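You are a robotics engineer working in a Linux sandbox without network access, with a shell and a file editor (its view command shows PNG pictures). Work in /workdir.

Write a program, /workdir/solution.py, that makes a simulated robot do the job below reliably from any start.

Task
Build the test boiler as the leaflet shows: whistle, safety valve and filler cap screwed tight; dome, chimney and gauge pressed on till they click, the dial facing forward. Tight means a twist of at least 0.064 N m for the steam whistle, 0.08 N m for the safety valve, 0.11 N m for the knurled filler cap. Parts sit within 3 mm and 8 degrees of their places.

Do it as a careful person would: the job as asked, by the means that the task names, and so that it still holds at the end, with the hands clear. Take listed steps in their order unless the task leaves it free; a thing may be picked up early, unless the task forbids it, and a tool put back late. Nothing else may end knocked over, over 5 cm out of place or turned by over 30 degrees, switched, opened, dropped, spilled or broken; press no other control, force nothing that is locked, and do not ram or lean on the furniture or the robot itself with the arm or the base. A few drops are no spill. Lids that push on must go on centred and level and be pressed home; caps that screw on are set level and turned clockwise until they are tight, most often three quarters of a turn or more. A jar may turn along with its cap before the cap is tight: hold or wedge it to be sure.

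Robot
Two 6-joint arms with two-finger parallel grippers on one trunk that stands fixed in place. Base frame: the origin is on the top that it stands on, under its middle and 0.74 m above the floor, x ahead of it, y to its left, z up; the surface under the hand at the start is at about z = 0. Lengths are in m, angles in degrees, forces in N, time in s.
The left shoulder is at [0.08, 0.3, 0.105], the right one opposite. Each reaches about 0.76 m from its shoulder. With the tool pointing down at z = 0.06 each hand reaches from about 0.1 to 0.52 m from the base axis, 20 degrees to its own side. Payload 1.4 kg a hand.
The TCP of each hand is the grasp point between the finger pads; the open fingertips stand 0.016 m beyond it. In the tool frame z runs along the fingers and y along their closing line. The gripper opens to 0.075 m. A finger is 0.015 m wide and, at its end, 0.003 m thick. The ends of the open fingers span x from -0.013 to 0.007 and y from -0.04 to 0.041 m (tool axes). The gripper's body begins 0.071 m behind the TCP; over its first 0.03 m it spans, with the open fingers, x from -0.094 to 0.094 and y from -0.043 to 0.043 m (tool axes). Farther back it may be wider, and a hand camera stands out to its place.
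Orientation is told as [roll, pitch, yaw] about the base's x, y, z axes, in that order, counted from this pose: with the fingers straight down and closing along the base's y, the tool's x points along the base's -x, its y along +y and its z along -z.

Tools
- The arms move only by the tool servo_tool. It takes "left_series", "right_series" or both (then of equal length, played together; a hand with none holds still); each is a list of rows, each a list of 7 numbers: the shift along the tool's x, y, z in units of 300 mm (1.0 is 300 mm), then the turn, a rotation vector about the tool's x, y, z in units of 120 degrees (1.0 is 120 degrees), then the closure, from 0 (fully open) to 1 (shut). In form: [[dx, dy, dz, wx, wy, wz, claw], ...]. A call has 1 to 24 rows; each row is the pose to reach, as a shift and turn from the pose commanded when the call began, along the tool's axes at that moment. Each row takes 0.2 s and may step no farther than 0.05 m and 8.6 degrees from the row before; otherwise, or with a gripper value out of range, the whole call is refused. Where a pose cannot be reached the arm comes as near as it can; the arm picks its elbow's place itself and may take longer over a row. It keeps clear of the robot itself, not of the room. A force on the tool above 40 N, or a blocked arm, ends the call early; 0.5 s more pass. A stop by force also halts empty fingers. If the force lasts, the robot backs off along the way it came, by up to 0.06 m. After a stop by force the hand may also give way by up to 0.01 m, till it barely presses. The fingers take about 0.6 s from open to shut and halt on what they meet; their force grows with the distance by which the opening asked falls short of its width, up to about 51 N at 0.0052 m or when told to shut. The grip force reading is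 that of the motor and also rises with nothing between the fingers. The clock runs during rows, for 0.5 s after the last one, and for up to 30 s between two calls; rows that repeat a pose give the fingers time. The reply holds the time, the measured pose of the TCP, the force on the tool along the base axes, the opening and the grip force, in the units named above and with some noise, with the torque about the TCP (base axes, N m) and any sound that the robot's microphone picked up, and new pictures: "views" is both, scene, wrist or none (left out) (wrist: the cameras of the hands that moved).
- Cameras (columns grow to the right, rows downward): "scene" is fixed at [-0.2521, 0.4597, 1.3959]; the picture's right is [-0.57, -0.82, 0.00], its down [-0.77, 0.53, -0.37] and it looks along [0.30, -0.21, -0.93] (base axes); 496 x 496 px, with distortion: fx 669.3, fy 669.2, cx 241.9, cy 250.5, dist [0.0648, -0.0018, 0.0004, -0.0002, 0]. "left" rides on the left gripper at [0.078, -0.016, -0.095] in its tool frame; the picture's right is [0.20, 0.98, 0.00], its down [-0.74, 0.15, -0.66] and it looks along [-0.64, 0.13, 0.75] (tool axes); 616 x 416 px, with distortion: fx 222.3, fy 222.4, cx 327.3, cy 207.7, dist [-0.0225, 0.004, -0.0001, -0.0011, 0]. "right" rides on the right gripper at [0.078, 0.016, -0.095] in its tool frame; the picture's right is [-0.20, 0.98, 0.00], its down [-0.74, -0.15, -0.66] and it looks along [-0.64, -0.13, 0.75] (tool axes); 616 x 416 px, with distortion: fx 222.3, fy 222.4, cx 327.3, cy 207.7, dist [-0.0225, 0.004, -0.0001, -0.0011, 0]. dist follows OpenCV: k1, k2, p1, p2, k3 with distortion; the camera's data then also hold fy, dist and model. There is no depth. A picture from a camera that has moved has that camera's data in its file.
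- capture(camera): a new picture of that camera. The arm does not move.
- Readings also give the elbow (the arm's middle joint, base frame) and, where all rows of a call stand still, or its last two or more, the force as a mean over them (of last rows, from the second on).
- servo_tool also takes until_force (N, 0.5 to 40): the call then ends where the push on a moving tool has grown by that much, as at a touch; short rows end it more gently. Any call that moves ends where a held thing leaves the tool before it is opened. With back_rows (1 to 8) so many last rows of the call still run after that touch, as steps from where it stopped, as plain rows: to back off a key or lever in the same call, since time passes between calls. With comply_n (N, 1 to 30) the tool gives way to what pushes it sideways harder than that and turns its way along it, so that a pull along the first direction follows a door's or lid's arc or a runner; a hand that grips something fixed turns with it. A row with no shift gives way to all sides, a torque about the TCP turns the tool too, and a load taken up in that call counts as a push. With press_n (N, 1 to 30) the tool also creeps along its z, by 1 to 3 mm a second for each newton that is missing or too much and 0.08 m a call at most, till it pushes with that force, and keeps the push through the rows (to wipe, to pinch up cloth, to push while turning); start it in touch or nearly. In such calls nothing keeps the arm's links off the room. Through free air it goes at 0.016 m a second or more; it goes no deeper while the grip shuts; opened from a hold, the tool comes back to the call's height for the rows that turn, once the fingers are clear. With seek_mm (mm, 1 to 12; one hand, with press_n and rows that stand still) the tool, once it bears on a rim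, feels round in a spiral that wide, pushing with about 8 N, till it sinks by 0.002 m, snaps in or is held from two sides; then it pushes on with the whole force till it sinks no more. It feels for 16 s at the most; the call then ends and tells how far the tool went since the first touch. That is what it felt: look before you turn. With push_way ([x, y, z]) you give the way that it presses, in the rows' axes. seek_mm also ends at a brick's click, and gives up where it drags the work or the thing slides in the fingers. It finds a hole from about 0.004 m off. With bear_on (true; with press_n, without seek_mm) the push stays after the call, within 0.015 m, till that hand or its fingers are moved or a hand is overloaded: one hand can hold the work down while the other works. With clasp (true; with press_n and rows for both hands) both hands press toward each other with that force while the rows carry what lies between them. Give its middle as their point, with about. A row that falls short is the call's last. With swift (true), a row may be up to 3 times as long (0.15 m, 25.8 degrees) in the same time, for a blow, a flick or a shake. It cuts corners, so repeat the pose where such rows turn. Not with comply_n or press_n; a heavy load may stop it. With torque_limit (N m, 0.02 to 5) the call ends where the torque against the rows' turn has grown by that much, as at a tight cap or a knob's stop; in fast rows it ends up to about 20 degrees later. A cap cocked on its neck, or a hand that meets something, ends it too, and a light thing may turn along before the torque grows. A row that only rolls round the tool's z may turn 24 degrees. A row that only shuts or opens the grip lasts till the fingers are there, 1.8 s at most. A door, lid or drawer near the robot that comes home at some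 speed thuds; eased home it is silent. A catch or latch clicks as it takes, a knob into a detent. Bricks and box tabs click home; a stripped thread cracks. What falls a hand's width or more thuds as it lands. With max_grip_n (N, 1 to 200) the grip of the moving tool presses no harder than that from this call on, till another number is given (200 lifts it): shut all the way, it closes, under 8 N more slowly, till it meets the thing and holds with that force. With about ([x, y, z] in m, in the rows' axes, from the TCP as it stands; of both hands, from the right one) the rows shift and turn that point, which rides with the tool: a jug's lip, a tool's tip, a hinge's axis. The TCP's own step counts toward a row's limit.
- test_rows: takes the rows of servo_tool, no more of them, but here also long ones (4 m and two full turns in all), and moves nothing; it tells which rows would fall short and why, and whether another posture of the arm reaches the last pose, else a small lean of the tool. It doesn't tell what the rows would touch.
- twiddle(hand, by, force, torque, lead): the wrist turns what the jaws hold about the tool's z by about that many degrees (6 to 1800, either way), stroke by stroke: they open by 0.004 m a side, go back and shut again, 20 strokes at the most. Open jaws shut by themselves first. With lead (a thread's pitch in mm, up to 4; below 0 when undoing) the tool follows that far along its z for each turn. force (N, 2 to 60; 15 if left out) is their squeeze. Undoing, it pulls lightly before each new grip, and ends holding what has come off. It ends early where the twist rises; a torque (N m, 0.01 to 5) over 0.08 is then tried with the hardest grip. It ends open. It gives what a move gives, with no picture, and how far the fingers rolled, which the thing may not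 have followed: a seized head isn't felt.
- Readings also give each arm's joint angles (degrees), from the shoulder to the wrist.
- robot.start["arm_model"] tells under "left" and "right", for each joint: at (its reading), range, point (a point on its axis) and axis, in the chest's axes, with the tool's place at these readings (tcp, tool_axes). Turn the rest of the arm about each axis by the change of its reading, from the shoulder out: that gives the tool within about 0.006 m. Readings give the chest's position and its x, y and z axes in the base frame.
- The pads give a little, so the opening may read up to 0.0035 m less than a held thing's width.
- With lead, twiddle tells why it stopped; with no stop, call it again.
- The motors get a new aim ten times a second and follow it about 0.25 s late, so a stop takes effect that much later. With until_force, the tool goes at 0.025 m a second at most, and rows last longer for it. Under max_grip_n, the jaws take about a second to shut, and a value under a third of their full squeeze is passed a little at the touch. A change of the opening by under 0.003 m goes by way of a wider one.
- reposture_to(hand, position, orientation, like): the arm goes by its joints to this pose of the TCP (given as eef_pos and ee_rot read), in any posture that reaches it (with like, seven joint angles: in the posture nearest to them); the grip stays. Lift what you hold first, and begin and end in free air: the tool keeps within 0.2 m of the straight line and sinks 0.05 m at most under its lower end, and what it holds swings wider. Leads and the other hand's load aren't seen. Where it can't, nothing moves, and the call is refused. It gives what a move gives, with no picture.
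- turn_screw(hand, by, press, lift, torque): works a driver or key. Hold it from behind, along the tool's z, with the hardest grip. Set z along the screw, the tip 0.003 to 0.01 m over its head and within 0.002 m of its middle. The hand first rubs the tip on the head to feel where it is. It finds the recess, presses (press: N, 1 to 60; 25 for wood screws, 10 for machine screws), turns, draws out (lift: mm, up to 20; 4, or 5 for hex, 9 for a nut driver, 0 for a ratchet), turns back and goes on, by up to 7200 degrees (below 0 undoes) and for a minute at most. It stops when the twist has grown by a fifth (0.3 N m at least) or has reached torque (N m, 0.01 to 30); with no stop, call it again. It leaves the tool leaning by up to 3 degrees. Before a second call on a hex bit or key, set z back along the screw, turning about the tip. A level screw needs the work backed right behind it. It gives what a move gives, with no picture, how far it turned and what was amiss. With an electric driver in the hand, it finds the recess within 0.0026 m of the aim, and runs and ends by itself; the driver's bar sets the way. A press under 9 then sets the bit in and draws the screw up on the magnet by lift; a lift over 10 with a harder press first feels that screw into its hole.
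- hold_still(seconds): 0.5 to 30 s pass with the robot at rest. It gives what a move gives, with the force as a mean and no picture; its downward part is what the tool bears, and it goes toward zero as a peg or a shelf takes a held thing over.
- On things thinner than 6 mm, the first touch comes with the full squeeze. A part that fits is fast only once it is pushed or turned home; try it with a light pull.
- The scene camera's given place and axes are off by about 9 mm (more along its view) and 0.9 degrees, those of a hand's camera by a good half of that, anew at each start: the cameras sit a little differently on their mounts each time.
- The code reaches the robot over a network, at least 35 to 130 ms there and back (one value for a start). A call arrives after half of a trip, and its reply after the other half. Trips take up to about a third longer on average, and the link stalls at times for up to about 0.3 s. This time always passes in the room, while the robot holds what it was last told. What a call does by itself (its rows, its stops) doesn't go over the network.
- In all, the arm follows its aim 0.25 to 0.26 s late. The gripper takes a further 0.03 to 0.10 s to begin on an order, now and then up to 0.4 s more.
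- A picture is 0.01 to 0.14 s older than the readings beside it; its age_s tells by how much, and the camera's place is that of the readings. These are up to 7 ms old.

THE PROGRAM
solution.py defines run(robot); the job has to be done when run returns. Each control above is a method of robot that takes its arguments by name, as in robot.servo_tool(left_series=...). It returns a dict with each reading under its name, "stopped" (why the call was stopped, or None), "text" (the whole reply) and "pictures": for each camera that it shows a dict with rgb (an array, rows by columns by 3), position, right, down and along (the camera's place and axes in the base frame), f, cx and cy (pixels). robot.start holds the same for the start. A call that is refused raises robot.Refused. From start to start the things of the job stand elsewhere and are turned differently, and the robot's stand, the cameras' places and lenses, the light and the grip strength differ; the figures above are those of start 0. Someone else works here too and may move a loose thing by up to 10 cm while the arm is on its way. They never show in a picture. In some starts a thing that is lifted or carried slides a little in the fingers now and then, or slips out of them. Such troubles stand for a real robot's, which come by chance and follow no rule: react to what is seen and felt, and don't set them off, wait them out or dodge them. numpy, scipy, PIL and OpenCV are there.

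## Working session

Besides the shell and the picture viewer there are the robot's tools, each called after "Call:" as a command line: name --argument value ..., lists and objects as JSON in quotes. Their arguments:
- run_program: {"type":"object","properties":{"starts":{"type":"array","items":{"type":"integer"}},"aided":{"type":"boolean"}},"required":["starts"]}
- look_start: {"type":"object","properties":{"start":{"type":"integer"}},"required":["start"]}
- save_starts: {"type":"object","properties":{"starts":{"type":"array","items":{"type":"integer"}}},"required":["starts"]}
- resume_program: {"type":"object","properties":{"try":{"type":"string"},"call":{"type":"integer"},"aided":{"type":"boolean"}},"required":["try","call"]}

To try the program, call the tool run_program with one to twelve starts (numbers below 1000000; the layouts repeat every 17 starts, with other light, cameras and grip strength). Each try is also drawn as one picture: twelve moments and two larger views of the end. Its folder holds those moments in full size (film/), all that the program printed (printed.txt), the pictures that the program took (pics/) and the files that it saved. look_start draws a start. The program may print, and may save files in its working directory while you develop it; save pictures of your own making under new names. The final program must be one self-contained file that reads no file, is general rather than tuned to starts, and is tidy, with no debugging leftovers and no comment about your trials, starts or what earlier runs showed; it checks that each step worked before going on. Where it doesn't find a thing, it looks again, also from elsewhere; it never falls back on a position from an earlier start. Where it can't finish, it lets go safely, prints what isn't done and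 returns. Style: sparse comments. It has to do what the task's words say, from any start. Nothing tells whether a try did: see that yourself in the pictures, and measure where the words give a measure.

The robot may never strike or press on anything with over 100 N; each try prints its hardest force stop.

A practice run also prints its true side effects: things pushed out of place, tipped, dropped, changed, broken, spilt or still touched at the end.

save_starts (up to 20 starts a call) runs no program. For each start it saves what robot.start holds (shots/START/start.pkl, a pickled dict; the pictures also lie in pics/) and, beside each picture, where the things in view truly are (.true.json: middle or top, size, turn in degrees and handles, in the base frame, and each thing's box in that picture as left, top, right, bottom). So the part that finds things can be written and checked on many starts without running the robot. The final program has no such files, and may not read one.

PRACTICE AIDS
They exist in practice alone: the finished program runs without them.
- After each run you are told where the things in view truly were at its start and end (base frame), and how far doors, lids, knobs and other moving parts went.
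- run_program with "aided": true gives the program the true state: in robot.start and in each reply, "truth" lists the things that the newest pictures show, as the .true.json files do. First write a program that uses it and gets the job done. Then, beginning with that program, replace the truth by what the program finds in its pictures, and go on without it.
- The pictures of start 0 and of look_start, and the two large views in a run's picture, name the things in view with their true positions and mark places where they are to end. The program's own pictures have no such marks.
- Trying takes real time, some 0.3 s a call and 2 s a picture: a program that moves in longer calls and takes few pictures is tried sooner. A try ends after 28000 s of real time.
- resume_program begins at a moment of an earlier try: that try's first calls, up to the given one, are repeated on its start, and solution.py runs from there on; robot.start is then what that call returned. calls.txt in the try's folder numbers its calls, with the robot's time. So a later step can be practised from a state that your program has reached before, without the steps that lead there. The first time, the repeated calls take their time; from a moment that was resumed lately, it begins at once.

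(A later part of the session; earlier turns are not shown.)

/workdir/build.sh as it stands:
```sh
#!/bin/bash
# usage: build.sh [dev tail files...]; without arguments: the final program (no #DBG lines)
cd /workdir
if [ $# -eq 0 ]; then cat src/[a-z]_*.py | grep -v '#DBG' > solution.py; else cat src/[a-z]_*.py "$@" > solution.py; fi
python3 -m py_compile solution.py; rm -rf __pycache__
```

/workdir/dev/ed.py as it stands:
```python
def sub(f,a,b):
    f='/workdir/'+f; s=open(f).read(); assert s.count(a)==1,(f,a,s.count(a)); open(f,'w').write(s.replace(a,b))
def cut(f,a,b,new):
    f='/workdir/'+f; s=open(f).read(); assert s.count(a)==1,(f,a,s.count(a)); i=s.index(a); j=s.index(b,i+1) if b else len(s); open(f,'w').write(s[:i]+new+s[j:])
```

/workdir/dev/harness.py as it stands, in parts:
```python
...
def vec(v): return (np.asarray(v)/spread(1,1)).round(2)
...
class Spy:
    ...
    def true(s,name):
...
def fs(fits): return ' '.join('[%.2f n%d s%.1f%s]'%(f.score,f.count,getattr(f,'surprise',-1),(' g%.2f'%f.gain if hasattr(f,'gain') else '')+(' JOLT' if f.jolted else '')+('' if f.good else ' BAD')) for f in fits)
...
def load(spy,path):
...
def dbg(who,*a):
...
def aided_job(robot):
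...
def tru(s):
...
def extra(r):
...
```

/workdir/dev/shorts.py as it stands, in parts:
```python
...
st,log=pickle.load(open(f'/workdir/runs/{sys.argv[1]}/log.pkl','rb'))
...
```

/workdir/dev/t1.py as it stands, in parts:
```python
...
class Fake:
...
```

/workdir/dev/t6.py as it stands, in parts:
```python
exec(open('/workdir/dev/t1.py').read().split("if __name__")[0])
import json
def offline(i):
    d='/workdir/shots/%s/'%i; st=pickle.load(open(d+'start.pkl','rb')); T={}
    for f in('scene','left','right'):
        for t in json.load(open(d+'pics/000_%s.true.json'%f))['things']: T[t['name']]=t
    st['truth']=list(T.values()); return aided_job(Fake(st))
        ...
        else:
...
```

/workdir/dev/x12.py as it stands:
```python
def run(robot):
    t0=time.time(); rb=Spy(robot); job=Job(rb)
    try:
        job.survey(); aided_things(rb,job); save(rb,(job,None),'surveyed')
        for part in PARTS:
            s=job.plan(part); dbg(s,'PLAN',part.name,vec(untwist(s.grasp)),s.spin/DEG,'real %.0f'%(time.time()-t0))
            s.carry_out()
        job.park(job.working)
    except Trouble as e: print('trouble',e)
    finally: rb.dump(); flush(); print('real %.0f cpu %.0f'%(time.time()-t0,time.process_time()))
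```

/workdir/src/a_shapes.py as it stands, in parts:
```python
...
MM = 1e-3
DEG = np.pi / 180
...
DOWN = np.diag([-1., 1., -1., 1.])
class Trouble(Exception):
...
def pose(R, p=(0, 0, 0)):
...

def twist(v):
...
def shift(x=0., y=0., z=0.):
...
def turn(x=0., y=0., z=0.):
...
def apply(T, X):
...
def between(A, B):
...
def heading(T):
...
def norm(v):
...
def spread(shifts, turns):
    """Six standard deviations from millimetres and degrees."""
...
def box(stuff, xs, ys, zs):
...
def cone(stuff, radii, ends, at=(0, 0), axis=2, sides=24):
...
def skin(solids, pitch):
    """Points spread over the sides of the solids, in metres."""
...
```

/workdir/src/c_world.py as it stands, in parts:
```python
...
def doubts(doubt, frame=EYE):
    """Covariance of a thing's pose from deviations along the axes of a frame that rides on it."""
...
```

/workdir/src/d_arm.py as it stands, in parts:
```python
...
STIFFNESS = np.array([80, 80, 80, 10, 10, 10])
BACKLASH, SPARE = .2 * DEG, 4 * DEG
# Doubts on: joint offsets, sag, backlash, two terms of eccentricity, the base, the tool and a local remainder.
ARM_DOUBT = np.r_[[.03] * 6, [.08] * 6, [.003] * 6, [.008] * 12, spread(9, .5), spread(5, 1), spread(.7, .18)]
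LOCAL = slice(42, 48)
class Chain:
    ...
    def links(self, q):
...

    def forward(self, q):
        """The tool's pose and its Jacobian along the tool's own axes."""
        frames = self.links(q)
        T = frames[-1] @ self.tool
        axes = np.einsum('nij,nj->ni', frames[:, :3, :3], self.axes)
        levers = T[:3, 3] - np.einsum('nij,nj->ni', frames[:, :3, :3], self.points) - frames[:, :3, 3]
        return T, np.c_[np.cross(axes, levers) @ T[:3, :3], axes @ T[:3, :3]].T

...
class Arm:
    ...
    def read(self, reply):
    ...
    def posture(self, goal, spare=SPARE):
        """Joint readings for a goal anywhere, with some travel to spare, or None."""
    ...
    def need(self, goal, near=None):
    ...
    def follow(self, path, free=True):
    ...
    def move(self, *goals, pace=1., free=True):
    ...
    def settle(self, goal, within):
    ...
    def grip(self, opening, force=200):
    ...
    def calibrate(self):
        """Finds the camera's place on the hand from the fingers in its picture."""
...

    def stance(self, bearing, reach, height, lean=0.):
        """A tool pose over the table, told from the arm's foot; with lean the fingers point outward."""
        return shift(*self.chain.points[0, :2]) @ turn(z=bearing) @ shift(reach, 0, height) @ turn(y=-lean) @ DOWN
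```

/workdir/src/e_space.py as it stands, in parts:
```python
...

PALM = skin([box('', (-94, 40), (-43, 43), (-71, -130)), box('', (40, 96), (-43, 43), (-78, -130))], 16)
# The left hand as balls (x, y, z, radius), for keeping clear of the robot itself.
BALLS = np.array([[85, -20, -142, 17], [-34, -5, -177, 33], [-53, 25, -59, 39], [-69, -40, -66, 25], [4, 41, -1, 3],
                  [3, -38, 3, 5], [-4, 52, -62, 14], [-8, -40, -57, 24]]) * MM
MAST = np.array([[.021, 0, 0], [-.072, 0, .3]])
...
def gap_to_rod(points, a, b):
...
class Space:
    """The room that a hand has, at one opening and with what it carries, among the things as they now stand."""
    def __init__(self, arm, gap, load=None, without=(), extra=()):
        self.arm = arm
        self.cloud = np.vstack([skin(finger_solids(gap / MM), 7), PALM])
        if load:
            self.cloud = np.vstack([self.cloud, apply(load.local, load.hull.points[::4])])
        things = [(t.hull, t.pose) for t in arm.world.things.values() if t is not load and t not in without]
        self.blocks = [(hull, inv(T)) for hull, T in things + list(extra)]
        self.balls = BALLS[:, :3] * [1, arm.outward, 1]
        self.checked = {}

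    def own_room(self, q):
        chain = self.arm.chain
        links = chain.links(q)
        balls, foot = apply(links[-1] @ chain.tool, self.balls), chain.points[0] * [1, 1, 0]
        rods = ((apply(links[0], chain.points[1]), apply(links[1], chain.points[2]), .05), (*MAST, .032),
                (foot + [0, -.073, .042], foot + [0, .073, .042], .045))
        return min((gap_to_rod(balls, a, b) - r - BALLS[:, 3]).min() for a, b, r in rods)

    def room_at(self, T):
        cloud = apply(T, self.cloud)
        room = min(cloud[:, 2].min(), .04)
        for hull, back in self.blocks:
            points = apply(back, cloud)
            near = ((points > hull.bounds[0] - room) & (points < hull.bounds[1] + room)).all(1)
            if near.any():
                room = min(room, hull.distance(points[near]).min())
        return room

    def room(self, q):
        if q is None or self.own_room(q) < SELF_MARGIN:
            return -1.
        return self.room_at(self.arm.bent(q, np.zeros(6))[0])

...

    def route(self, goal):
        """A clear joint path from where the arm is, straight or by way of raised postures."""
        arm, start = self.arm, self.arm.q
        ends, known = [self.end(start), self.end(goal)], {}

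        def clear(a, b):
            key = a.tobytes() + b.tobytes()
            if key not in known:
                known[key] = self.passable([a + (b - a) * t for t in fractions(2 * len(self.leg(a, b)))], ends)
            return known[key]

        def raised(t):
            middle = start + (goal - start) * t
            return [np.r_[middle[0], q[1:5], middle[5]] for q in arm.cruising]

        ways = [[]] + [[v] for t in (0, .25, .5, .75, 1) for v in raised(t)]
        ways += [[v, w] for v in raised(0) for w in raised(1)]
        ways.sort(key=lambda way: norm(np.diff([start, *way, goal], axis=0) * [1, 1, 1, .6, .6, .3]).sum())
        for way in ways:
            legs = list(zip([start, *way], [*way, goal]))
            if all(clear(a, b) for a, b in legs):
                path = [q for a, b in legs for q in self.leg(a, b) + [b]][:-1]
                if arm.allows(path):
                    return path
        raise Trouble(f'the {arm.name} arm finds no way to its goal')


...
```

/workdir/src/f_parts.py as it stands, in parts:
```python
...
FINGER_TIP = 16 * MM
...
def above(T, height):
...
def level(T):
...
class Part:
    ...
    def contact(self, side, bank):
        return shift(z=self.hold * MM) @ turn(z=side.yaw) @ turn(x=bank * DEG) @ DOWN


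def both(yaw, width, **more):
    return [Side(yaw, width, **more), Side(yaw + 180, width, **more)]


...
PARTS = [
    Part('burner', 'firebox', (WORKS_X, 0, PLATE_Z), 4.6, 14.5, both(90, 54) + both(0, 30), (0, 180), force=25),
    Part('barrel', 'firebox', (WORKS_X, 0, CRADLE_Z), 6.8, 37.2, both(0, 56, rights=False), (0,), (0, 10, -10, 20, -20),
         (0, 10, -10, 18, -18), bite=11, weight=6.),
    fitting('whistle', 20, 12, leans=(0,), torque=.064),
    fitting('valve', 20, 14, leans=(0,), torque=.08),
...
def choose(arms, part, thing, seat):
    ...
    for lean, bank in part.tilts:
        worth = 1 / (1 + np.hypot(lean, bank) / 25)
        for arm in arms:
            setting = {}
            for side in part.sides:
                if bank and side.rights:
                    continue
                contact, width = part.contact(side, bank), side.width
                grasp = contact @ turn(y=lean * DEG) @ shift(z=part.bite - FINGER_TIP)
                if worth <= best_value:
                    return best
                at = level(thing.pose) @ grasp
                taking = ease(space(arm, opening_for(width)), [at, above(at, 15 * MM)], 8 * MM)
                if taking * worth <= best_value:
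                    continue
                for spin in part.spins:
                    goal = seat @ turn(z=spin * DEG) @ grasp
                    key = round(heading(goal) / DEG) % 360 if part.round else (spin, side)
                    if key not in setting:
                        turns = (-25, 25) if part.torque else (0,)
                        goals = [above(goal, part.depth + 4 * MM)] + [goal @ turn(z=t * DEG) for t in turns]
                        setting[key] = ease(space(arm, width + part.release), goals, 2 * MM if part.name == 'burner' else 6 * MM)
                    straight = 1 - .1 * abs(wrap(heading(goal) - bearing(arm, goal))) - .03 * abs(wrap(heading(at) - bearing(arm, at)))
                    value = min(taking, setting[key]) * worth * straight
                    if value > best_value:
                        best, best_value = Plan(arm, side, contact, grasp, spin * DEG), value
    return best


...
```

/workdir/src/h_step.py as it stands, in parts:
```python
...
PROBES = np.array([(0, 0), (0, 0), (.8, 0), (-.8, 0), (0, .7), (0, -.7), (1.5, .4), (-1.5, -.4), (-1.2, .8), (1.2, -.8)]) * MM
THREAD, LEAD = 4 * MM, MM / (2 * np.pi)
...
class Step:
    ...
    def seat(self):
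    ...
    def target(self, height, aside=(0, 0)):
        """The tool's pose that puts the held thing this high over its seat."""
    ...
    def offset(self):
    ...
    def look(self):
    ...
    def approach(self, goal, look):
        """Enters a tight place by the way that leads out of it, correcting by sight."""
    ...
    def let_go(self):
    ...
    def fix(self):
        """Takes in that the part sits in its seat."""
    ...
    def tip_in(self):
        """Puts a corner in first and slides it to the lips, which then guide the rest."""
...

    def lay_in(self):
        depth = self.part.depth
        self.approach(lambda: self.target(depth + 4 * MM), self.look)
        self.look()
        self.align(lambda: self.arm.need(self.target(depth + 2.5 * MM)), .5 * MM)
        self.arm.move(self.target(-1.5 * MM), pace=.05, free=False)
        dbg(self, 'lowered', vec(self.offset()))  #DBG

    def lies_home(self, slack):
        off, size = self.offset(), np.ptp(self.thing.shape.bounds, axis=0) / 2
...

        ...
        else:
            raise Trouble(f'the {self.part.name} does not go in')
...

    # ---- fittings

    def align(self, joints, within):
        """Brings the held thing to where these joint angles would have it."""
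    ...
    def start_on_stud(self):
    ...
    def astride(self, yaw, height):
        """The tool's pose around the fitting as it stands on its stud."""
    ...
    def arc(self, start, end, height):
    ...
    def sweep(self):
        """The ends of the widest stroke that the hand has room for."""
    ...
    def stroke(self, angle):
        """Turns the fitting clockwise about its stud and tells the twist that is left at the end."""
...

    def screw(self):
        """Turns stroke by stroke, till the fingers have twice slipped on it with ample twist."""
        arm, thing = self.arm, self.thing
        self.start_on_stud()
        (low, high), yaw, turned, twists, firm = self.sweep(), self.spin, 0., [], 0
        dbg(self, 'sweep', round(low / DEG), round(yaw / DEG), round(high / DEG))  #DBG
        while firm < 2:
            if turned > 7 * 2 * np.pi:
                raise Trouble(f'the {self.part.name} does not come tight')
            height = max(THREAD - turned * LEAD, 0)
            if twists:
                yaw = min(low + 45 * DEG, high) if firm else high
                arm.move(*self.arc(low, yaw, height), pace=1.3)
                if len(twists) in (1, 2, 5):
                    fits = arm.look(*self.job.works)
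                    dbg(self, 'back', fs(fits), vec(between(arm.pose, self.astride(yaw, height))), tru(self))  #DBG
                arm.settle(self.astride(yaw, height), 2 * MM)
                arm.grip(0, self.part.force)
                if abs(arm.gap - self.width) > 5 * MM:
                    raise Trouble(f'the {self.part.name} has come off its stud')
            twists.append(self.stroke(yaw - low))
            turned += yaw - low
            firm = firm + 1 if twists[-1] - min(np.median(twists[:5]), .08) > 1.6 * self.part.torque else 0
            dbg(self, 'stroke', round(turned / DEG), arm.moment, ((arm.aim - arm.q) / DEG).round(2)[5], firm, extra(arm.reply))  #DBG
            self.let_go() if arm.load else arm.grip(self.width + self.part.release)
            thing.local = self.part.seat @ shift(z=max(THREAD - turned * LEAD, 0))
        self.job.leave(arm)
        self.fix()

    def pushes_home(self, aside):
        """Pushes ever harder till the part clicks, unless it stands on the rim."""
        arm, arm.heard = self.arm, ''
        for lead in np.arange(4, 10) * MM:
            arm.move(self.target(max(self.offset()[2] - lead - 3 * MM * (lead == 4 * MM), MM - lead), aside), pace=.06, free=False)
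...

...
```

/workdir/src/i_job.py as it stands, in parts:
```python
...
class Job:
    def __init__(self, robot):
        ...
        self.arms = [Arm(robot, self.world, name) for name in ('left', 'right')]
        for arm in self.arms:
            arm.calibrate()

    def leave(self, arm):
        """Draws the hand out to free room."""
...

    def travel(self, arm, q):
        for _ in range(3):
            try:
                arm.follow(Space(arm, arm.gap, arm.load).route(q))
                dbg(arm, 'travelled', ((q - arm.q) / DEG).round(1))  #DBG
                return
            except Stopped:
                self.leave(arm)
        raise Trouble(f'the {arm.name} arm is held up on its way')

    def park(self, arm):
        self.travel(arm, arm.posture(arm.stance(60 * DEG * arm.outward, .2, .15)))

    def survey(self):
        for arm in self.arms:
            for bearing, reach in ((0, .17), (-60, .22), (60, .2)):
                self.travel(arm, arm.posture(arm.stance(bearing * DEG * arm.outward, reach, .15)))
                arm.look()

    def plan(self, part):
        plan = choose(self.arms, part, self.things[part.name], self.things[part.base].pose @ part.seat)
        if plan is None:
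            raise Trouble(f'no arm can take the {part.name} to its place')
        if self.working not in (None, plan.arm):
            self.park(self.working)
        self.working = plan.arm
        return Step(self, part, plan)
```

```bash
cd /workdir && export OMP_NUM_THREADS=1 && python3 - <<'E'
exec(open('dev/ed.py').read())
sub('src/d_arm.py',"BACKLASH, SPARE = .2 * DEG, 4 * DEG\n","BACKLASH, SPARE = .2 * DEG, 4 * DEG\nFOLDED = np.array([0, -15, 65, 85, 90, 0]) * DEG\n")
sub('src/d_arm.py',"""    def forward(self, q):
""","""    def rods(self, q):
        \"\"\"Foot, upper arm, forearm and hand, each as two ends and a radius.\"\"\"
        frames, foot = self.links(q), self.points[0] * [1, 1, 0]
        joints = [apply(frames[k], self.points[k + 1]) for k in range(3)] + [(frames[-1] @ self.tool)[:3, 3]]
        return [(foot + [0, -.073, .042], foot + [0, .073, .042], .045), *zip(joints, joints[1:], (.05, .05, .08))]

    def forward(self, q):
""")
sub('src/d_arm.py',"""    def stance(self, bearing, reach, height, lean=0.):
        \"\"\"A tool pose over the table, told from the arm's foot; with lean the fingers point outward.\"\"\"
        return shift(*self.chain.points[0, :2]) @ turn(z=bearing) @ shift(reach, 0, height) @ turn(y=-lean) @ DOWN
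""","""    def stance(self, bearing, reach, height, lean=0., roll=0.):
        \"\"\"A tool pose over the table, told from the arm's foot; with lean the fingers point outward.\"\"\"
        place = shift(*self.chain.points[0, :2]) @ turn(z=bearing) @ shift(reach, 0, height)
        return place @ turn(y=-lean) @ turn(z=roll) @ DOWN
""")
cut('src/e_space.py',"    def own_room(self, q):","    def room_at","""    def own_room(self, q):
        chain = self.arm.chain
        balls = apply(chain.forward(q)[0], self.balls)
        return min((gap_to_rod(balls, a, b) - r - BALLS[:, 3]).min() for a, b, r in chain.rods(q)[:2] + self.rods)

""")
sub('src/e_space.py',"        self.checked = {}\n","        self.rods = [(*MAST, .032), *arm.other.chain.rods(FOLDED)]\n")
sub('src/e_space.py',"PALM = skin([box('', (-94, 40), (-43, 43), (-71, -130)), box('', (40, 96), (-43, 43), (-78, -130))], 16)\n",
"PALM = np.vstack([skin([box('', (-94, 40), (-43, 43), (-71, -130)), box('', (40, 96), (-43, 43), (-78, -130))], 16),\n                  skin([cone('', 60, (-160, -290), (-44, 0), sides=8)], 50)])\n")
cut('src/e_space.py',"    def room(self, q):","    def leg","")
sub('src/e_space.py',"    def route(self, goal):\n        \"\"\"A clear joint path from where the arm is, straight or by way of raised postures.\"\"\"","    def route(self, goal, straight=True):\n        \"\"\"A clear joint path from where the arm is, straight or by way of raised postures.\"\"\"")
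sub('src/e_space.py',"ways = [[]] + [[v]","ways = [[]] * straight + [[v]")
cut('src/i_job.py',"    def travel(self, arm, q):","    def plan","""    def travel(self, arm, q):
        if self.working not in (None, arm):
            self.park()
        self.working = arm
        for straight in (True, False):
            try:
                arm.follow(Space(arm, arm.gap, arm.load).route(q, straight))
                dbg(arm, 'travelled', ((q - arm.q) / DEG).round(1))  #DBG
                return
            except Stopped:
                self.leave(arm)
        raise Trouble(f'the {arm.name} arm is held up on its way')

    def park(self):
        self.leave(self.working)
        self.travel(self.working, FOLDED)

    def survey(self):
        for arm in self.arms:
            for bearing, reach, roll in ((0, .15, 80), (0, .17, 0), (-55, .19, 0)):
                self.travel(arm, arm.posture(arm.stance(bearing * DEG * arm.outward, reach, .15, 0, roll * DEG * arm.outward)))
                arm.look()

""")
sub('src/i_job.py',"""        if self.working not in (None, plan.arm):
            self.park(self.working)
        self.working = plan.arm
""","")
sub('src/i_job.py',"""        for arm in self.arms:
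            arm.calibrate()
""","""        for arm, other in zip(self.arms, self.arms[::-1]):
            arm.other = other
            arm.calibrate()
""")
sub('src/h_step.py',"""    def lay_in(self):
        depth = self.part.depth
        self.approach(lambda: self.target(depth + 4 * MM), self.look)
        self.look()
        self.align(lambda: self.arm.need(self.target(depth + 2.5 * MM)), .5 * MM)
        self.arm.move(self.target(-1.5 * MM), pace=.05, free=False)
""","""    def lay_in(self, aside):
        depth = self.part.depth
        self.approach(lambda: self.target(depth + 4 * MM), self.look)
        self.look()
        self.align(lambda: self.arm.need(self.target(depth + 2.5 * MM, aside)), .5 * MM)
        self.arm.move(self.target(-1.5 * MM, aside), pace=.05, free=False)
""")
cut('src/h_step.py',"    def lies_home(self, slack):","    # ---- fittings","""    def lies_home(self):
        off, size = self.offset(), np.ptp(self.thing.shape.bounds, axis=0) / 2
        return norm(off[:2]) < 4 * MM and off[2] + abs(off[[4, 3]]) @ size[:2] < .65 * self.part.depth

    def lay(self):
        arm = self.arm
        for aside in PROBES[1:6]:
            self.tip_in() if self.part.name == 'barrel' else self.lay_in(aside)
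            self.look()
            if self.lies_home():
                break
            arm.move(above(arm.pose, self.part.depth + 6 * MM), pace=.2, free=False)
        self.let_go()
        self.job.leave(arm)
        self.fix()
        self.thing.jolt = doubts(spread(3, 4))
        fit = self.look()[-1]
        if not fit.good or fit.jolted and not self.lies_home():
            raise Trouble(f'the {self.part.name} does not lie in its seat')
        self.thing.jolt = None

""")
sub('dev/x12.py',"job.park(job.working)","job.park()")
E
./build.sh dev/harness.py dev/x12.py && time python3 dev/dry.py 0 14 5 2>&1 | tail -20
```

```text
real 0 cpu 1
Traceback (most recent call last):
  File "/workdir/dev/dry.py", line 43, in <module>
    LINES.clear(); rb=Rb(i); run(rb); print(i,'dry ok t%.0f pics %d'%(rb.r['time_s'],rb.pics),[l.split(' F')[1].split('] ',1)[1] for l in LINES if 'corner [' in l or 'sweep' in l],'|',[l for l in LINES if 'PLAN' in l][-1][:60])
                             ~~~^^^^
  File "<string>", line 1560, in run
  File "<string>", line 1464, in survey
  File "<string>", line 1450, in travel
  File "<string>", line 958, in route
  File "<string>", line 929, in end
  File "<string>", line 667, in bent
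  File "<string>", line 662, in causes
  File "<string>", line 593, in forward
  File "<string>", line 579, in links
TypeError: unsupported operand type(s) for -: 'NoneType' and 'float'
real	0m0.912s
user	0m0.718s
sys	0m0.089s
```

```bash
cd /workdir && export OMP_NUM_THREADS=1 && cat dev/t1.py && cat > /tmp/t.py <<'E'
exec(open('/workdir/dev/t6.py').read().split("if __name__")[0].replace("exec(open('/workdir/dev/t1.py').read().split(\"","").split('\n',1)[1] if 0 else open('/workdir/dev/t1.py').read().split("if __name__")[0])
import json
def offline(i):
    d='/workdir/shots/%s/'%i; st=pickle.load(open(d+'start.pkl','rb')); T={}
    for f in('scene','left','right'):
        for t in json.load(open(d+'pics/000_%s.true.json'%f))['things']: T[t['name']]=t
    st['truth']=list(T.values()); return aided_job(Fake(st))
rb,job=offline(0)
for arm in job.arms:
  sp=Space(arm,.075)
  for roll in (0,70,85):
    for reach in (.13,.15,.17,.19,.21,.23):
        out=[]
        for h in (.13,.14,.15,.16):
            q=arm.posture(arm.stance(0,reach,h,0,roll*DEG*arm.outward)); out.append('-' if q is None else '%s own%.0f'%((q/DEG).round().astype(int),sp.own_room(q)/MM))
        print(arm.name,roll,reach,out)
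  print(arm.chain.forward(FOLDED)[0])
E
python3 /tmp/t.py
```

```text
import sys; exec(''.join(open(f).read() for f in sorted(__import__('glob').glob('/workdir/src/[a-z]_*.py')))+open('/workdir/dev/harness.py').read())
sys.path.insert(0,'/workdir/dev'); from mont import *
class Fake:
    Refused=Exception
    def __init__(s,st): s.start=st
if __name__=='__main__':
  _,fp=pickle.load(open('/workdir/dev/fing_fit.pkl','rb'))
  for i in range(0,12):
    rb=Fake(pickle.load(open(f'/workdir/shots/{i}/start.pkl','rb'))); w=World()
    for h in('left','right'):
        t=time.time(); a=Arm(rb,w,h); f=a.calibrate(); print(i,h,fs([f]),vec(between(a.camera.local,inv(fp[i,h]['T']))),vec(np.sqrt(np.diag(w.cov)[a.camera.slot])),round(time.time()-t,2))
left 0 0.13 ['[  0 -22 121  81  90   0] own20', '[  0 -21 119  83  90   0] own23', '-', '-']
left 0 0.15 ['[  0 -17 118  79  90   0] own27', '[  0 -17 116  81  90   0] own30', '[  0 -17 113  84  90   0] own32', '-']
left 0 0.17 ['[  0 -13 115  78  90   0] own35', '[  0 -13 112  80  90   0] own37', '[  0 -12 110  82  90   0] own39', '-']
left 0 0.19 ['[  0  -8 111  77  90   0] own43', '[  0  -8 109  79  90   0] own44', '[  0  -8 106  82  90   0] own45', '[  0  -8 104  84  90   0] own46']
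left 0 0.21 ['[  0  -4 107  77  90   0] own51', '[  0  -4 105  79  90   0] own52', '[  0  -4 103  81  90   0] own52', '[  0  -4 100  83  90   0] own52']
left 0 0.23 ['[  0   0 103  76  90   0] own59', '[  0   0 101  79  90   0] own58', '[ 0  1 98 81 90  0] own58', '[ 0  1 96 83 90  0] own57']
left 70 0.13 ['[-16 -27 124  83  90  54] own23', '-', '-', '-']
left 70 0.15 ['[-14 -23 121  81  90  56] own41', '[-14 -22 119  83  90  56] own45', '-', '-']
left 70 0.17 ['[-13 -18 119  79  90  57] own61', '[-13 -18 116  82  90  57] own63', '[-13 -18 114  84  90  57] own66', '-']
left 70 0.19 ['[-11 -14 116  78  90  59] own77', '[-11 -14 113  80  90  59] own80', '[-11 -13 111  83  90  59] own82', '-']
left 70 0.21 ['[-10  -9 112  77  90  60] own92', '[-10  -9 110  80  90  60] own94', '[-10  -9 107  82  90  60] own95', '-']
left 70 0.23 ['[-10  -5 108  77  90  60] own107', '[-10  -5 106  79  90  60] own108', '[-10  -5 104  81  90  60] own108', '[-10  -5 101  84  90  60] own109']
left 85 0.13 ['-', '-', '-', '-']
left 85 0.15 ['[-16 -25 123  82  90  69] own40', '-', '-', '-']
left 85 0.17 ['[-14 -20 120  80  90  71] own59', '[-14 -20 118  82  90  71] own62', '-', '-']
left 85 0.19 ['[-13 -16 117  79  90  72] own74', '[-13 -16 115  81  90  72] own77', '[-13 -16 112  83  90  72] own79', '-']
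left 85 0.21 ['[-12 -12 114  78  90  73] own90', '[-12 -12 112  80  90  73] own92', '[-12 -11 109  82  90  73] own93', '-']
left 85 0.23 ['[-11  -7 110  77  90  74] own105', '[-11  -7 108  79  90  74] own106', '[-11  -7 106  82  90  74] own107', '[-11  -7 103  84  90  74] own108']
[[-0.71 -0.    0.71  0.3 ]
 [-0.    1.    0.    0.3 ]
 [-0.71  0.   -0.71  0.36]
 [ 0.    0.    0.    1.  ]]
right 0 0.13 ['[  0 -22 121  81  90   0] own20', '[  0 -21 119  83  90   0] own23', '-', '-']
right 0 0.15 ['[  0 -17 118  79  90   0] own27', '[  0 -17 116  81  90   0] own30', '[  0 -17 113  84  90   0] own32', '-']
right 0 0.17 ['[  0 -13 115  78  90   0] own35', '[  0 -13 112  80  90   0] own37', '[  0 -12 110  82  90   0] own39', '-']
right 0 0.19 ['[  0  -8 111  77  90   0] own43', '[  0  -8 109  79  90   0] own44', '[  0  -8 106  82  90   0] own45', '[  0  -8 104  84  90   0] own46']
right 0 0.21 ['[  0  -4 107  77  90   0] own51', '[  0  -4 105  79  90   0] own51', '[  0  -4 103  81  90   0] own52', '[  0  -4 100  83  90   0] own52']
right 0 0.23 ['[  0   0 103  76  90   0] own58', '[  0   0 101  79  90   0] own58', '[ 0  1 98 81 90  0] own58', '[ 0  1 96 83 90  0] own57']
right 70 0.13 ['[-16 -27 124  83  90  54] own23', '-', '-', '-']
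right 70 0.15 ['[-14 -23 121  81  90  56] own41', '[-14 -22 119  83  90  56] own45', '-', '-']
right 70 0.17 ['[-13 -18 119  79  90  57] own61', '[-13 -18 116  82  90  57] own63', '[-13 -18 114  84  90  57] own66', '-']
right 70 0.19 ['[-11 -14 116  78  90  59] own77', '[-11 -14 113  80  90  59] own79', '[-11 -13 111  83  90  59] own82', '-']
right 70 0.21 ['[-10  -9 112  77  90  60] own92', '[-10  -9 110  80  90  60] own94', '[-10  -9 107  82  90  60] own95', '-']
right 70 0.23 ['[-10  -5 108  77  90  60] own107', '[-10  -5 106  79  90  60] own108', '[-10  -5 104  81  90  60] own108', '[-10  -5 101  84  90  60] own109']
right 85 0.13 ['-', '-', '-', '-']
right 85 0.15 ['[-16 -25 123  82  90  69] own40', '-', '-', '-']
right 85 0.17 ['[-14 -20 120  80  90  71] own59', '[-14 -20 118  82  90  71] own62', '-', '-']
right 85 0.19 ['[-13 -16 117  79  90  72] own74', '[-13 -16 115  81  90  72] own77', '[-13 -16 112  83  90  72] own79', '-']
right 85 0.21 ['[-12 -12 114  78  90  73] own90', '[-12 -12 112  80  90  73] own92', '[-12 -11 109  82  90  73] own93', '-']
right 85 0.23 ['[-11  -7 110  77  90  74] own105', '[-11  -7 108  79  90  74] own106', '[-11  -7 106  82  90  74] own107', '[-11  -7 103  84  90  74] own108']
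[[-0.71 -0.    0.71  0.3 ]
 [-0.    1.    0.   -0.3 ]
 [-0.71 -0.   -0.71  0.36]
 [ 0.    0.    0.    1.  ]]
```

```bash
cd /workdir && export OMP_NUM_THREADS=1 && sed -i 's/((0, .15, 80), (0, .17, 0), (-55, .19, 0))/((0, .19, 80), (0, .17, 0), (-55, .19, 0))/' src/i_job.py && ./build.sh dev/harness.py dev/x12.py && (python3 dev/dry.py 0 14 2>&1 | tail -20 & python3 dev/dry.py 5 10 2>&1 | tail -20; wait)
```

```text
real 30 cpu 30
0 dry ok t809 pics 93 ['corner [-1 -1] 7', 'sweep 17 47 127', 'sweep -33 47 127', 'sweep 222 302 382'] | n448 t770 l g28.6 F[ 0  0 -1] PLAN gauge [ -1.91   0.    39.
trouble no arm can take the cap to its place
real 15 cpu 45
14 dry ok t511 pics 53 ['corner [-1 -1] 7', 'sweep 17 47 127', 'sweep -48 32 112'] | n207 t325 l g22.0 F[1 0 0] PLAN valve [   0.      0.     29.
real 28 cpu 28
5 dry ok t809 pics 92 ['corner [1 1] 10', 'sweep 42 122 202', 'sweep 42 62 172', 'sweep 27 47 147'] | n446 t764 r g28.6 F[ 0 -1  0] PLAN gauge [   4.47   -0.     
real 28 cpu 57
10 dry ok t816 pics 92 ['corner [1 1] 10', 'sweep 57 137 217', 'sweep 37 107 167', 'sweep 42 62 162'] | n446 t770 r g28.6 F[ 0 -1  0] PLAN gauge [   4.2    -3.76   
```

```bash
cd /workdir && export OMP_NUM_THREADS=1 && cat > dev/off.py <<'E'
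exec(open('/workdir/dev/t1.py').read().split("if __name__")[0])
import json
def offline(i):
    d='/workdir/shots/%s/'%i; st=pickle.load(open(d+'start.pkl','rb')); T={}
    for f in('scene','left','right'):
        for t in json.load(open(d+'pics/000_%s.true.json'%f))['things']: T[t['name']]=t
    st['truth']=list(T.values()); return aided_job(Fake(st))
E
cat > /tmp/t.py <<'E'
exec(open('/workdir/dev/off.py').read())
rb,job=offline(14); th=job.things
for part in PARTS[:4]: th[part.name].local=th[part.base].pose@part.seat
part=PARTS[4]; thing=th['cap']; seat=th['barrel'].pose@part.seat
for arm in job.arms:
    sp=Space(arm,.04,without=[thing])
    for side in part.sides:
        grasp=part.contact(side,0)@shift(z=part.bite-FINGER_TIP); at=level(thing.pose)@grasp; q=arm.posture(at); g=seat@grasp; q2=arm.posture(g)
        def d(q,T):
            if q is None: return '-'
            balls=apply(arm.chain.forward(q)[0],sp.balls)
            return '%s own %s room %.0f'%((q/DEG).round().astype(int),[int((gap_to_rod(balls,a,b)-r-BALLS[:,3]).min()/MM) for a,b,r in arm.chain.rods(q)[:2]+sp.rods],sp.room_at(T)/MM)
        if q is not None or q2 is not None: print(arm.name,round(heading(at)/DEG),d(q,at),'|',round(heading(g)/DEG),d(q2,g))
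E
python3 /tmp/t.py
```

```text
left -91 - | -90 [ 61  -3 107  76  90 -29] own [109, 65, 125, 256, 284, 334, 292] room 7
left -76 - | -75 [ 59  -2 106  76  90 -16] own [116, 53, 141, 255, 281, 334, 290] room 5
left -61 - | -60 [ 56  -2 106  76  90  -4] own [125, 52, 147, 260, 285, 340, 290] room 6
left -46 - | -45 [ 54  -2 106  76  90   9] own [134, 63, 151, 270, 295, 351, 287] room 6
left -31 - | -30 [ 51  -2 106  76  90  21] own [133, 83, 156, 285, 310, 359, 289] room 7
left -16 - | -15 [ 49  -4 108  76  90  34] own [123, 107, 146, 288, 321, 367, 298] room 7
left -1 - | 0 [ 47  -5 109  76  90  47] own [115, 106, 134, 290, 325, 350, 311] room 7
left 14 [76 60 37 83 90 90] own [320, 174, 145, 33, -1, 139, 118] room 6 | 15 [ 45  -7 111  76  90  60] own [108, 99, 131, 294, 316, 332, 320] room 7
left 29 [ 77  55  47  79  90 106] own [308, 182, 140, 36, -20, 137, 123] room 12 | 30 [ 44 -10 113  77  90  74] own [104, 97, 136, 301, 300, 318, 313] room 3
left 44 - | 45 [ 44 -12 115  77  90  89] own [103, 96, 148, 300, 291, 310, 293] room -0
left 59 - | 60 [ 44 -15 117  78  90 104] own [105, 85, 166, 298, 288, 309, 277] room 3
left 164 [  86   53   49   78   90 -110] own [298, 174, 104, -30, 4, 133, 133] room 12 | 165 -
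left 179 [ 86  58  40  82  90 -95] own [314, 167, 112, -33, -6, 127, 144] room 12 | 180 -
left -166 - | -165 [ 67 -14 116  78  90 -98] own [110, 89, 116, 264, 299, 348, 324] room 7
left -151 - | -150 [ 67 -11 114  77  90 -83] own [105, 98, 122, 258, 291, 343, 316] room 7
left -136 - | -135 [ 66  -9 112  77  90 -69] own [102, 99, 113, 256, 288, 341, 306] room 6
left -121 - | -120 [ 65  -6 110  76  90 -55] own [102, 103, 110, 258, 289, 338, 298] room 6
left -106 - | -105 [ 63  -4 108  76  90 -42] own [104, 85, 114, 263, 293, 336, 295] room 5
right -76 [ 36 -38 152  66  90 112] own [-5, -26, 142, 303, 346, 399, 383] room 12 | -75 -
right -61 [ 35 -34 151  64  90  96] own [-5, -15, 126, 303, 346, 396, 394] room 12 | -60 -
right -46 [ 35 -31 149  62  90  81] own [-2, -2, 118, 309, 353, 400, 410] room 12 | -45 -
right -31 [ 36 -28 148  60  90  67] own [4, -3, 117, 321, 367, 410, 429] room 12 | -30 -
right -16 [ 38 -25 146  59  90  54] own [13, 1, 126, 330, 385, 425, 426] room 12 | -15 -
right -1 [ 41 -22 145  58  90  42] own [23, 12, 141, 324, 386, 444, 418] room 7 | 0 -
right 14 [ 44 -21 144  57  90  30] own [34, 25, 147, 321, 378, 446, 411] room 6 | 15 -
right 29 [ 48 -19 143  56  90  19] own [34, 14, 142, 305, 362, 438, 405] room 12 | 30 -
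right 44 [ 52 -19 143  56  90   8] own [25, -7, 140, 292, 350, 430, 400] room 12 | 45 -
right 59 [ 56 -18 142  56  90  -3] own [16, -22, 122, 284, 344, 424, 399] room 10 | 60 -
right 74 [ 59 -19 143  56  90 -15] own [7, -23, 109, 283, 344, 419, 399] room 6 | 75 -
right 89 [ 63 -20 143  57  90 -26] own [0, -8, 103, 288, 350, 417, 402] room 12 | 90 -
right 104 [ 66 -22 144  57  90 -38] own [-6, 12, 104, 293, 354, 417, 407] room 12 | 105 -
right 119 [ 69 -24 146  58  90 -50] own [-9, 7, 112, 289, 350, 420, 414] room 12 | 120 -
right 134 [ 72 -26 147  59  90 -62] own [-8, 1, 110, 289, 352, 424, 421] room 12 | 135 -
right 149 [ 74 -30 149  61  90 -75] own [-8, -1, 108, 294, 358, 431, 430] room 12 | 150 -
right 164 [ 74 -33 150  63  90 -90] own [-16, -7, 110, 303, 367, 439, 438] room 12 | 165 -
right 179 [  74  -37  151   65   90 -105] own [-17, -26, 117, 315, 380, 447, 446] room 12 | 180 -
```

```bash
cd /workdir && export OMP_NUM_THREADS=1 && python3 - <<'E'
exec(open('dev/ed.py').read())
s=open('src/f_parts.py').read().replace("leans=(0,), torque","torque"); open('src/f_parts.py','w').write(s)
sub('src/f_parts.py',"""                        turns = (-25, 25) if part.torque else (0,)
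                        goals = [above(goal, part.depth + 4 * MM)] + [goal @ turn(z=t * DEG) for t in turns]
""","""                        goals = [above(goal, part.depth + 4 * MM), goal]
                        goals += [goal @ turn(z=t * DEG) for t in (-25, 25) if part.torque and not lean]
""")
sub('src/f_parts.py',"grasp = contact @ turn(y=lean * DEG) @ shift(z=part.bite - FINGER_TIP)","grasp = part.grasp(contact, lean)")
sub('src/f_parts.py',"""@ turn(x=bank * DEG) @ DOWN

""","""@ turn(x=bank * DEG) @ DOWN

    def grasp(self, contact, lean=0):
        return contact @ turn(y=lean * DEG) @ shift(z=self.bite - FINGER_TIP)

""")
cut('src/h_step.py',"    def screw(self):","    def pushes_home","""    def screw(self):
        \"\"\"Turns stroke by stroke, till the fingers have twice slipped on it with ample twist.\"\"\"
        arm, thing = self.arm, self.thing
        self.start_on_stud()
        if self.grasp[2, 2] > -.995:
            self.let_go()
        self.grasp = self.part.grasp(self.contact)
        (low, high), yaw, turned, twists, firm = self.sweep(), self.spin, 0., [], 0
        dbg(self, 'sweep', round(low / DEG), round(yaw / DEG), round(high / DEG))  #DBG
        while firm < 2:
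            if turned > 7 * 2 * np.pi:
                raise Trouble(f'the {self.part.name} does not come tight')
            height = max(THREAD - turned * LEAD, 0)
            if not arm.load:
                thing.local = self.part.seat @ shift(z=height)
                start, yaw = yaw, min(low + 45 * DEG, high) if firm else high
                arm.move(*self.arc(start, yaw, height), pace=1.3)
                if len(twists) in (0, 1, 2, 5):
                    fits = arm.look(*self.job.works)
                    dbg(self, 'back', fs(fits), vec(between(arm.pose, self.astride(yaw, height))), tru(self))  #DBG
                arm.settle(self.astride(yaw, height), 2 * MM)
                arm.grip(0, self.part.force)
                if abs(arm.gap - self.width) > 5 * MM:
                    raise Trouble(f'the {self.part.name} has come off its stud')
            twists.append(self.stroke(yaw - low))
            turned, yaw = turned + yaw - low, low
            firm = firm + 1 if twists[-1] - min(np.median(twists[:5]), .08) > 1.6 * self.part.torque else 0
            dbg(self, 'stroke', round(turned / DEG), arm.moment, ((arm.aim - arm.q) / DEG).round(2)[5], firm, extra(arm.reply))  #DBG
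            self.let_go() if arm.load else arm.grip(self.width + self.part.release)
        self.fix()
        self.job.leave(arm)

""")
E
./build.sh dev/harness.py dev/x12.py && (python3 dev/dry.py 14 2 2>&1 | tail -20 & python3 dev/dry.py 8 11 2>&1 | tail -20; wait); grep PLAN /tmp/dbg.txt | cut -c1-150
```

```text
trouble the right arm cannot reach its goal
real 24 cpu 24
14 dry ok t549 pics 62 ['corner [-1 -1] 7', 'sweep 12 92 132', 'sweep -48 32 112', 'sweep 197 197 197'] | n291 t31 r g75.0 F[ 0 -1  0] PLAN cap [   0.      3.08   23.
real 40 cpu 64
2 dry ok t807 pics 93 ['corner [-1 -1] 7', 'sweep -3 77 117', 'sweep -33 47 127', 'sweep 222 302 382'] | n443 t31 r g74.8 F[0 0 0] PLAN gauge [   3.76   -0.     39.4
real 41 cpu 41
8 dry ok t806 pics 93 ['corner [-1 -1] 7', 'sweep 12 92 132', 'sweep -48 32 112', 'sweep 222 302 382'] | n441 t31 r g75.0 F[ 0  0 -1] PLAN gauge [   3.76   -0.     3
real 36 cpu 76
11 dry ok t808 pics 92 ['corner [1 1] 10', 'sweep 27 107 187', 'sweep 37 77 167', 'sweep 27 47 147'] | n446 t766 r g28.6 F[ 0 -1  0] PLAN gauge [   4.47   -0.     
n23 t29 r g74.7 F[ 0 -1  0] PLAN burner [  0.    0.   23.5 180.   -0.    0. ] 0.0 real 1
n51 t61 r g37.0 F[ 0 -1  0] PLAN barrel [  0.    0.   42.2 180.   -0.    0. ] 0.0 real 3
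n81 t99 r g63.0 F[ 0 -1  0] PLAN whistle [   0.      0.     29.     68.88 -166.3    -0.  ] 90.0 real 5
n174 t287 r g22.0 F[ 0 -1  0] PLAN valve [   0.      0.     29.     46.59 -173.87   -0.  ] 59.99999999999999 real 10
n279 t485 r g24.0 F[ 0 -1  0] PLAN cap [   0.      0.     24.     46.59 -173.87   -0.  ] 29.999999999999996 real 17
n390 t685 r g32.0 F[ 0 -1  0] PLAN dome [  0.     0.    22.   155.88 -90.     0.  ] 45.0 real 25
n417 t720 r g36.6 F[ 0 -1  0] PLAN chimney [   0.      0.     31.     90.   -155.88   -0.  ] 90.0 real 27
n446 t766 r g28.6 F[ 0 -1  0] PLAN gauge [   4.47   -0.     39.15  114.04 -114.04  -24.24] 0.0 real 33
```

```bash
cd /workdir && export OMP_NUM_THREADS=1 && python3 - <<'E'
exec(open('dev/ed.py').read())
sub('src/f_parts.py',"""                        goals += [goal @ turn(z=t * DEG) for t in (-25, 25) if part.torque and not lean]
""","""                        goals += [seat @ turn(z=(spin + t) * DEG) @ part.grasp(contact) for t in (-25, 25) if part.torque]
""")
E
./build.sh dev/harness.py dev/x12.py && python3 dev/dry.py 14 2>&1 | tail -20; grep PLAN /tmp/dbg.txt | cut -c1-150
```

```text
real 37 cpu 38
14 dry ok t818 pics 95 ['corner [-1 -1] 7', 'sweep 17 107 127', 'sweep -48 32 112', 'sweep -3 77 157'] | n460 t31 r g75.0 F[ 0 -1  0] PLAN gauge [   3.76   -0.     3
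n22 t15 l g75.0 F[1 0 0] PLAN burner [  0.    0.   23.5 180.   -0.    0. ] 180.0 real 1
n54 t67 l g37.0 F[1 0 0] PLAN barrel [  0.     1.55  41.96 162.    -0.    -0.  ] 0.0 real 3
n89 t117 l g63.0 F[1 0 0] PLAN whistle [ -1.51  -0.4   28.86 -22.2  168.62   1.94] 90.0 real 9
n212 t330 l g22.0 F[1 0 0] PLAN valve [   0.      0.     29.     46.59 -173.87   -0.  ] 14.999999999999998 real 14
n305 t515 l g24.0 F[1 0 0] PLAN cap [ -2.67   1.54  23.46  41.55 155.05  -7.33] 59.99999999999999 real 20
n404 t704 l g32.0 F[1 0 0] PLAN dome [  0.   0.  22.   0. 180.   0.] 59.99999999999999 real 27
n431 t739 l g36.6 F[1 0 0] PLAN chimney [ -1.51  -0.4   30.86 -22.2  168.62   1.94] 29.999999999999996 real 33
n460 t31 r g75.0 F[ 0 -1  0] PLAN gauge [   3.76   -0.     39.44 -177.27    0.     31.26] 0.0 real 37
```

Call:
run_program --starts '[34,44]' --aided true

```text
start 34: the program ran to its end; ended at 492 s after 247 calls; force stops 0; side effects: boiler whistle is still touched; picture: runs/027_start34/film.png
truly, at the start (base frame, m): ceramic burner middle [0.133, 0.445, 0.012], turned -90.0 degrees; copper boiler barrel middle [0.207, 0.495, 0.042], turned -90.0 degrees; steam whistle middle [0.141, -0.021, 0.024], turned -95.0 degrees; safety valve middle [0.136, -0.087, 0.02], turned -95.0 degrees; knurled filler cap middle [0.131, -0.153, 0.014], turned -95.0 degrees; brass steam dome middle [0.217, -0.027, 0.018], turned -95.0 degrees; black chimney middle [0.211, -0.093, 0.04], turned -95.0 degrees; pressure gauge middle [0.206, -0.159, 0.027], turned -95.0 degrees; boiler leaflet middle [0.427, 0.205, 0.133], turned -90.0 degrees; boiler firebox middle [0.185, 0.195, 0.03], turned -90.0 degrees; shallow cream tray middle [0.175, 0.495, 0.007],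 turned -90.0 degrees; shallow white tray middle [0.174, -0.09, 0.007], turned -95.0 degrees; yellow duster middle [0.562, 0.524, 0.019], its own corners [[0.654, 0.587, 0.015], [0.647, 0.48, 0.003], [0.454, 0.465, 0.005], [0.603, 0.625, 0.015]], 30% lying open; blue sock middle [0.4, 0.669, 0.003], its own corners (two of the hem, then the upper outer ends) [[0.219, 0.713, 0.006], [0.394, 0.585, 0.002], [0.594, 0.684, 0.003], [0.557, 0.75, 0.006]], the middle of its top edge [0.372, 0.681, 0.002], 100% lying open
truly, at the end (base frame, m): ceramic burner middle [0.184, 0.207, 0.023], turned 90.0 degrees; copper boiler barrel middle [0.185, 0.205, 0.074], turned -90.0 degrees; steam whistle middle [0.185, 0.249, 0.134], turned 2.0 degrees; safety valve middle [0.136, -0.087, 0.02], turned -95.0 degrees; knurled filler cap middle [0.131, -0.153, 0.014], turned -95.0 degrees; brass steam dome middle [0.217, -0.027, 0.018], turned -95.0 degrees; black chimney middle [0.211, -0.093, 0.04], turned -95.0 degrees; boiler firebox middle [0.185, 0.195, 0.03], turned -90.0 degrees; boiler leaflet middle [0.427, 0.205, 0.133], turned -90.0 degrees; shallow cream tray middle [0.175, 0.495, 0.007], turned -90.0 degrees; shallow white tray middle [0.174, -0.09, 0.007], turned -95.0 degrees
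trouble the whistle does not go on its stud
real 739 cpu 90

start 44: the program ran to its end; ended at 426 s after 229 calls; force stops 0; side effects: boiler whistle is still touched; picture: runs/027_start44/film.png
truly, at the start (base frame, m): ceramic burner middle [0.133, 0.045, 0.012], turned -90.0 degrees; copper boiler barrel middle [0.207, 0.095, 0.042], turned -90.0 degrees; steam whistle middle [0.145, -0.462, 0.024], turned -96.0 degrees; safety valve middle [0.139, -0.527, 0.02], turned -96.0 degrees; knurled filler cap middle [0.132, -0.593, 0.014], turned -96.0 degrees; brass steam dome middle [0.221, -0.469, 0.018], turned -96.0 degrees; black chimney middle [0.214, -0.535, 0.04], turned -96.0 degrees; pressure gauge middle [0.208, -0.601, 0.027], turned -96.0 degrees; blue sock middle [0.4, 0.269, 0.003], its own corners (two of the hem, then the upper outer ends) [[0.219, 0.313, 0.006], [0.394, 0.185, 0.002], [0.594, 0.284, 0.003], [0.557, 0.35, 0.006]], the middle of its top edge [0.372, 0.281, 0.002], 100% lying open; blue sock middle [0.4, 0.386, 0.003], its own corners (two of the hem, then the upper outer ends) [[0.219, 0.43, 0.006], [0.394, 0.302, 0.002], [0.594, 0.401, 0.003], [0.557, 0.467, 0.006]], the middle of its top edge [0.372, 0.398, 0.002], 100% lying open; shallow white tray middle [0.176, -0.531, 0.007], turned -96.0 degrees; yellow duster middle [0.562, 0.124, 0.019], its own corners [[0.654, 0.187, 0.015], [0.647, 0.08, 0.003], [0.454, 0.065, 0.005], [0.603, 0.225, 0.015]], 30% lying open; shallow cream tray middle [0.175, 0.095, 0.007], turned -90.0 degrees; boiler firebox middle [0.185, -0.205, 0.03], turned -90.0 degrees
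truly, at the end (base frame, m): ceramic burner middle [0.185, -0.196, 0.02], turned -90.0 degrees; copper boiler barrel middle [0.184, -0.195, 0.074], turned -90.0 degrees; steam whistle middle [0.183, -0.151, 0.123], turned 16.0 degrees; safety valve middle [0.139, -0.527, 0.02], turned -96.0 degrees; knurled filler cap middle [0.132, -0.593, 0.014], turned -96.0 degrees; brass steam dome middle [0.221, -0.469, 0.018], turned -96.0 degrees; black chimney middle [0.214, -0.535, 0.04], turned -96.0 degrees; pressure gauge middle [0.208, -0.601, 0.027], turned -96.0 degrees; boiler firebox middle [0.185, -0.205, 0.03], turned -90.0 degrees; boiler leaflet middle [0.441, -0.243, 0.133], turned -104.0 degrees; shallow cream tray middle [0.175, 0.095, 0.007], turned -90.0 degrees; blue sock middle [0.4, 0.269, 0.003], its own corners (two of the hem, then the upper outer ends) [[0.219, 0.313, 0.006], [0.394, 0.185, 0.002], [0.594, 0.284, 0.003], [0.557, 0.35, 0.006]], the middle of its top edge [0.372, 0.281, 0.002], 100% lying open; blue sock middle [0.4, 0.386, 0.003], its own corners (two of the hem, then the upper outer ends) [[0.219, 0.43, 0.006], [0.394, 0.302, 0.002], [0.594, 0.401, 0.003], [0.557, 0.467, 0.006]], the middle of its top edge [0.372, 0.398, 0.002], 100% lying open; shallow white tray middle [0.176, -0.531, 0.007], turned -96.0 degrees
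trouble the right arm was stopped
real 595 cpu 50
```

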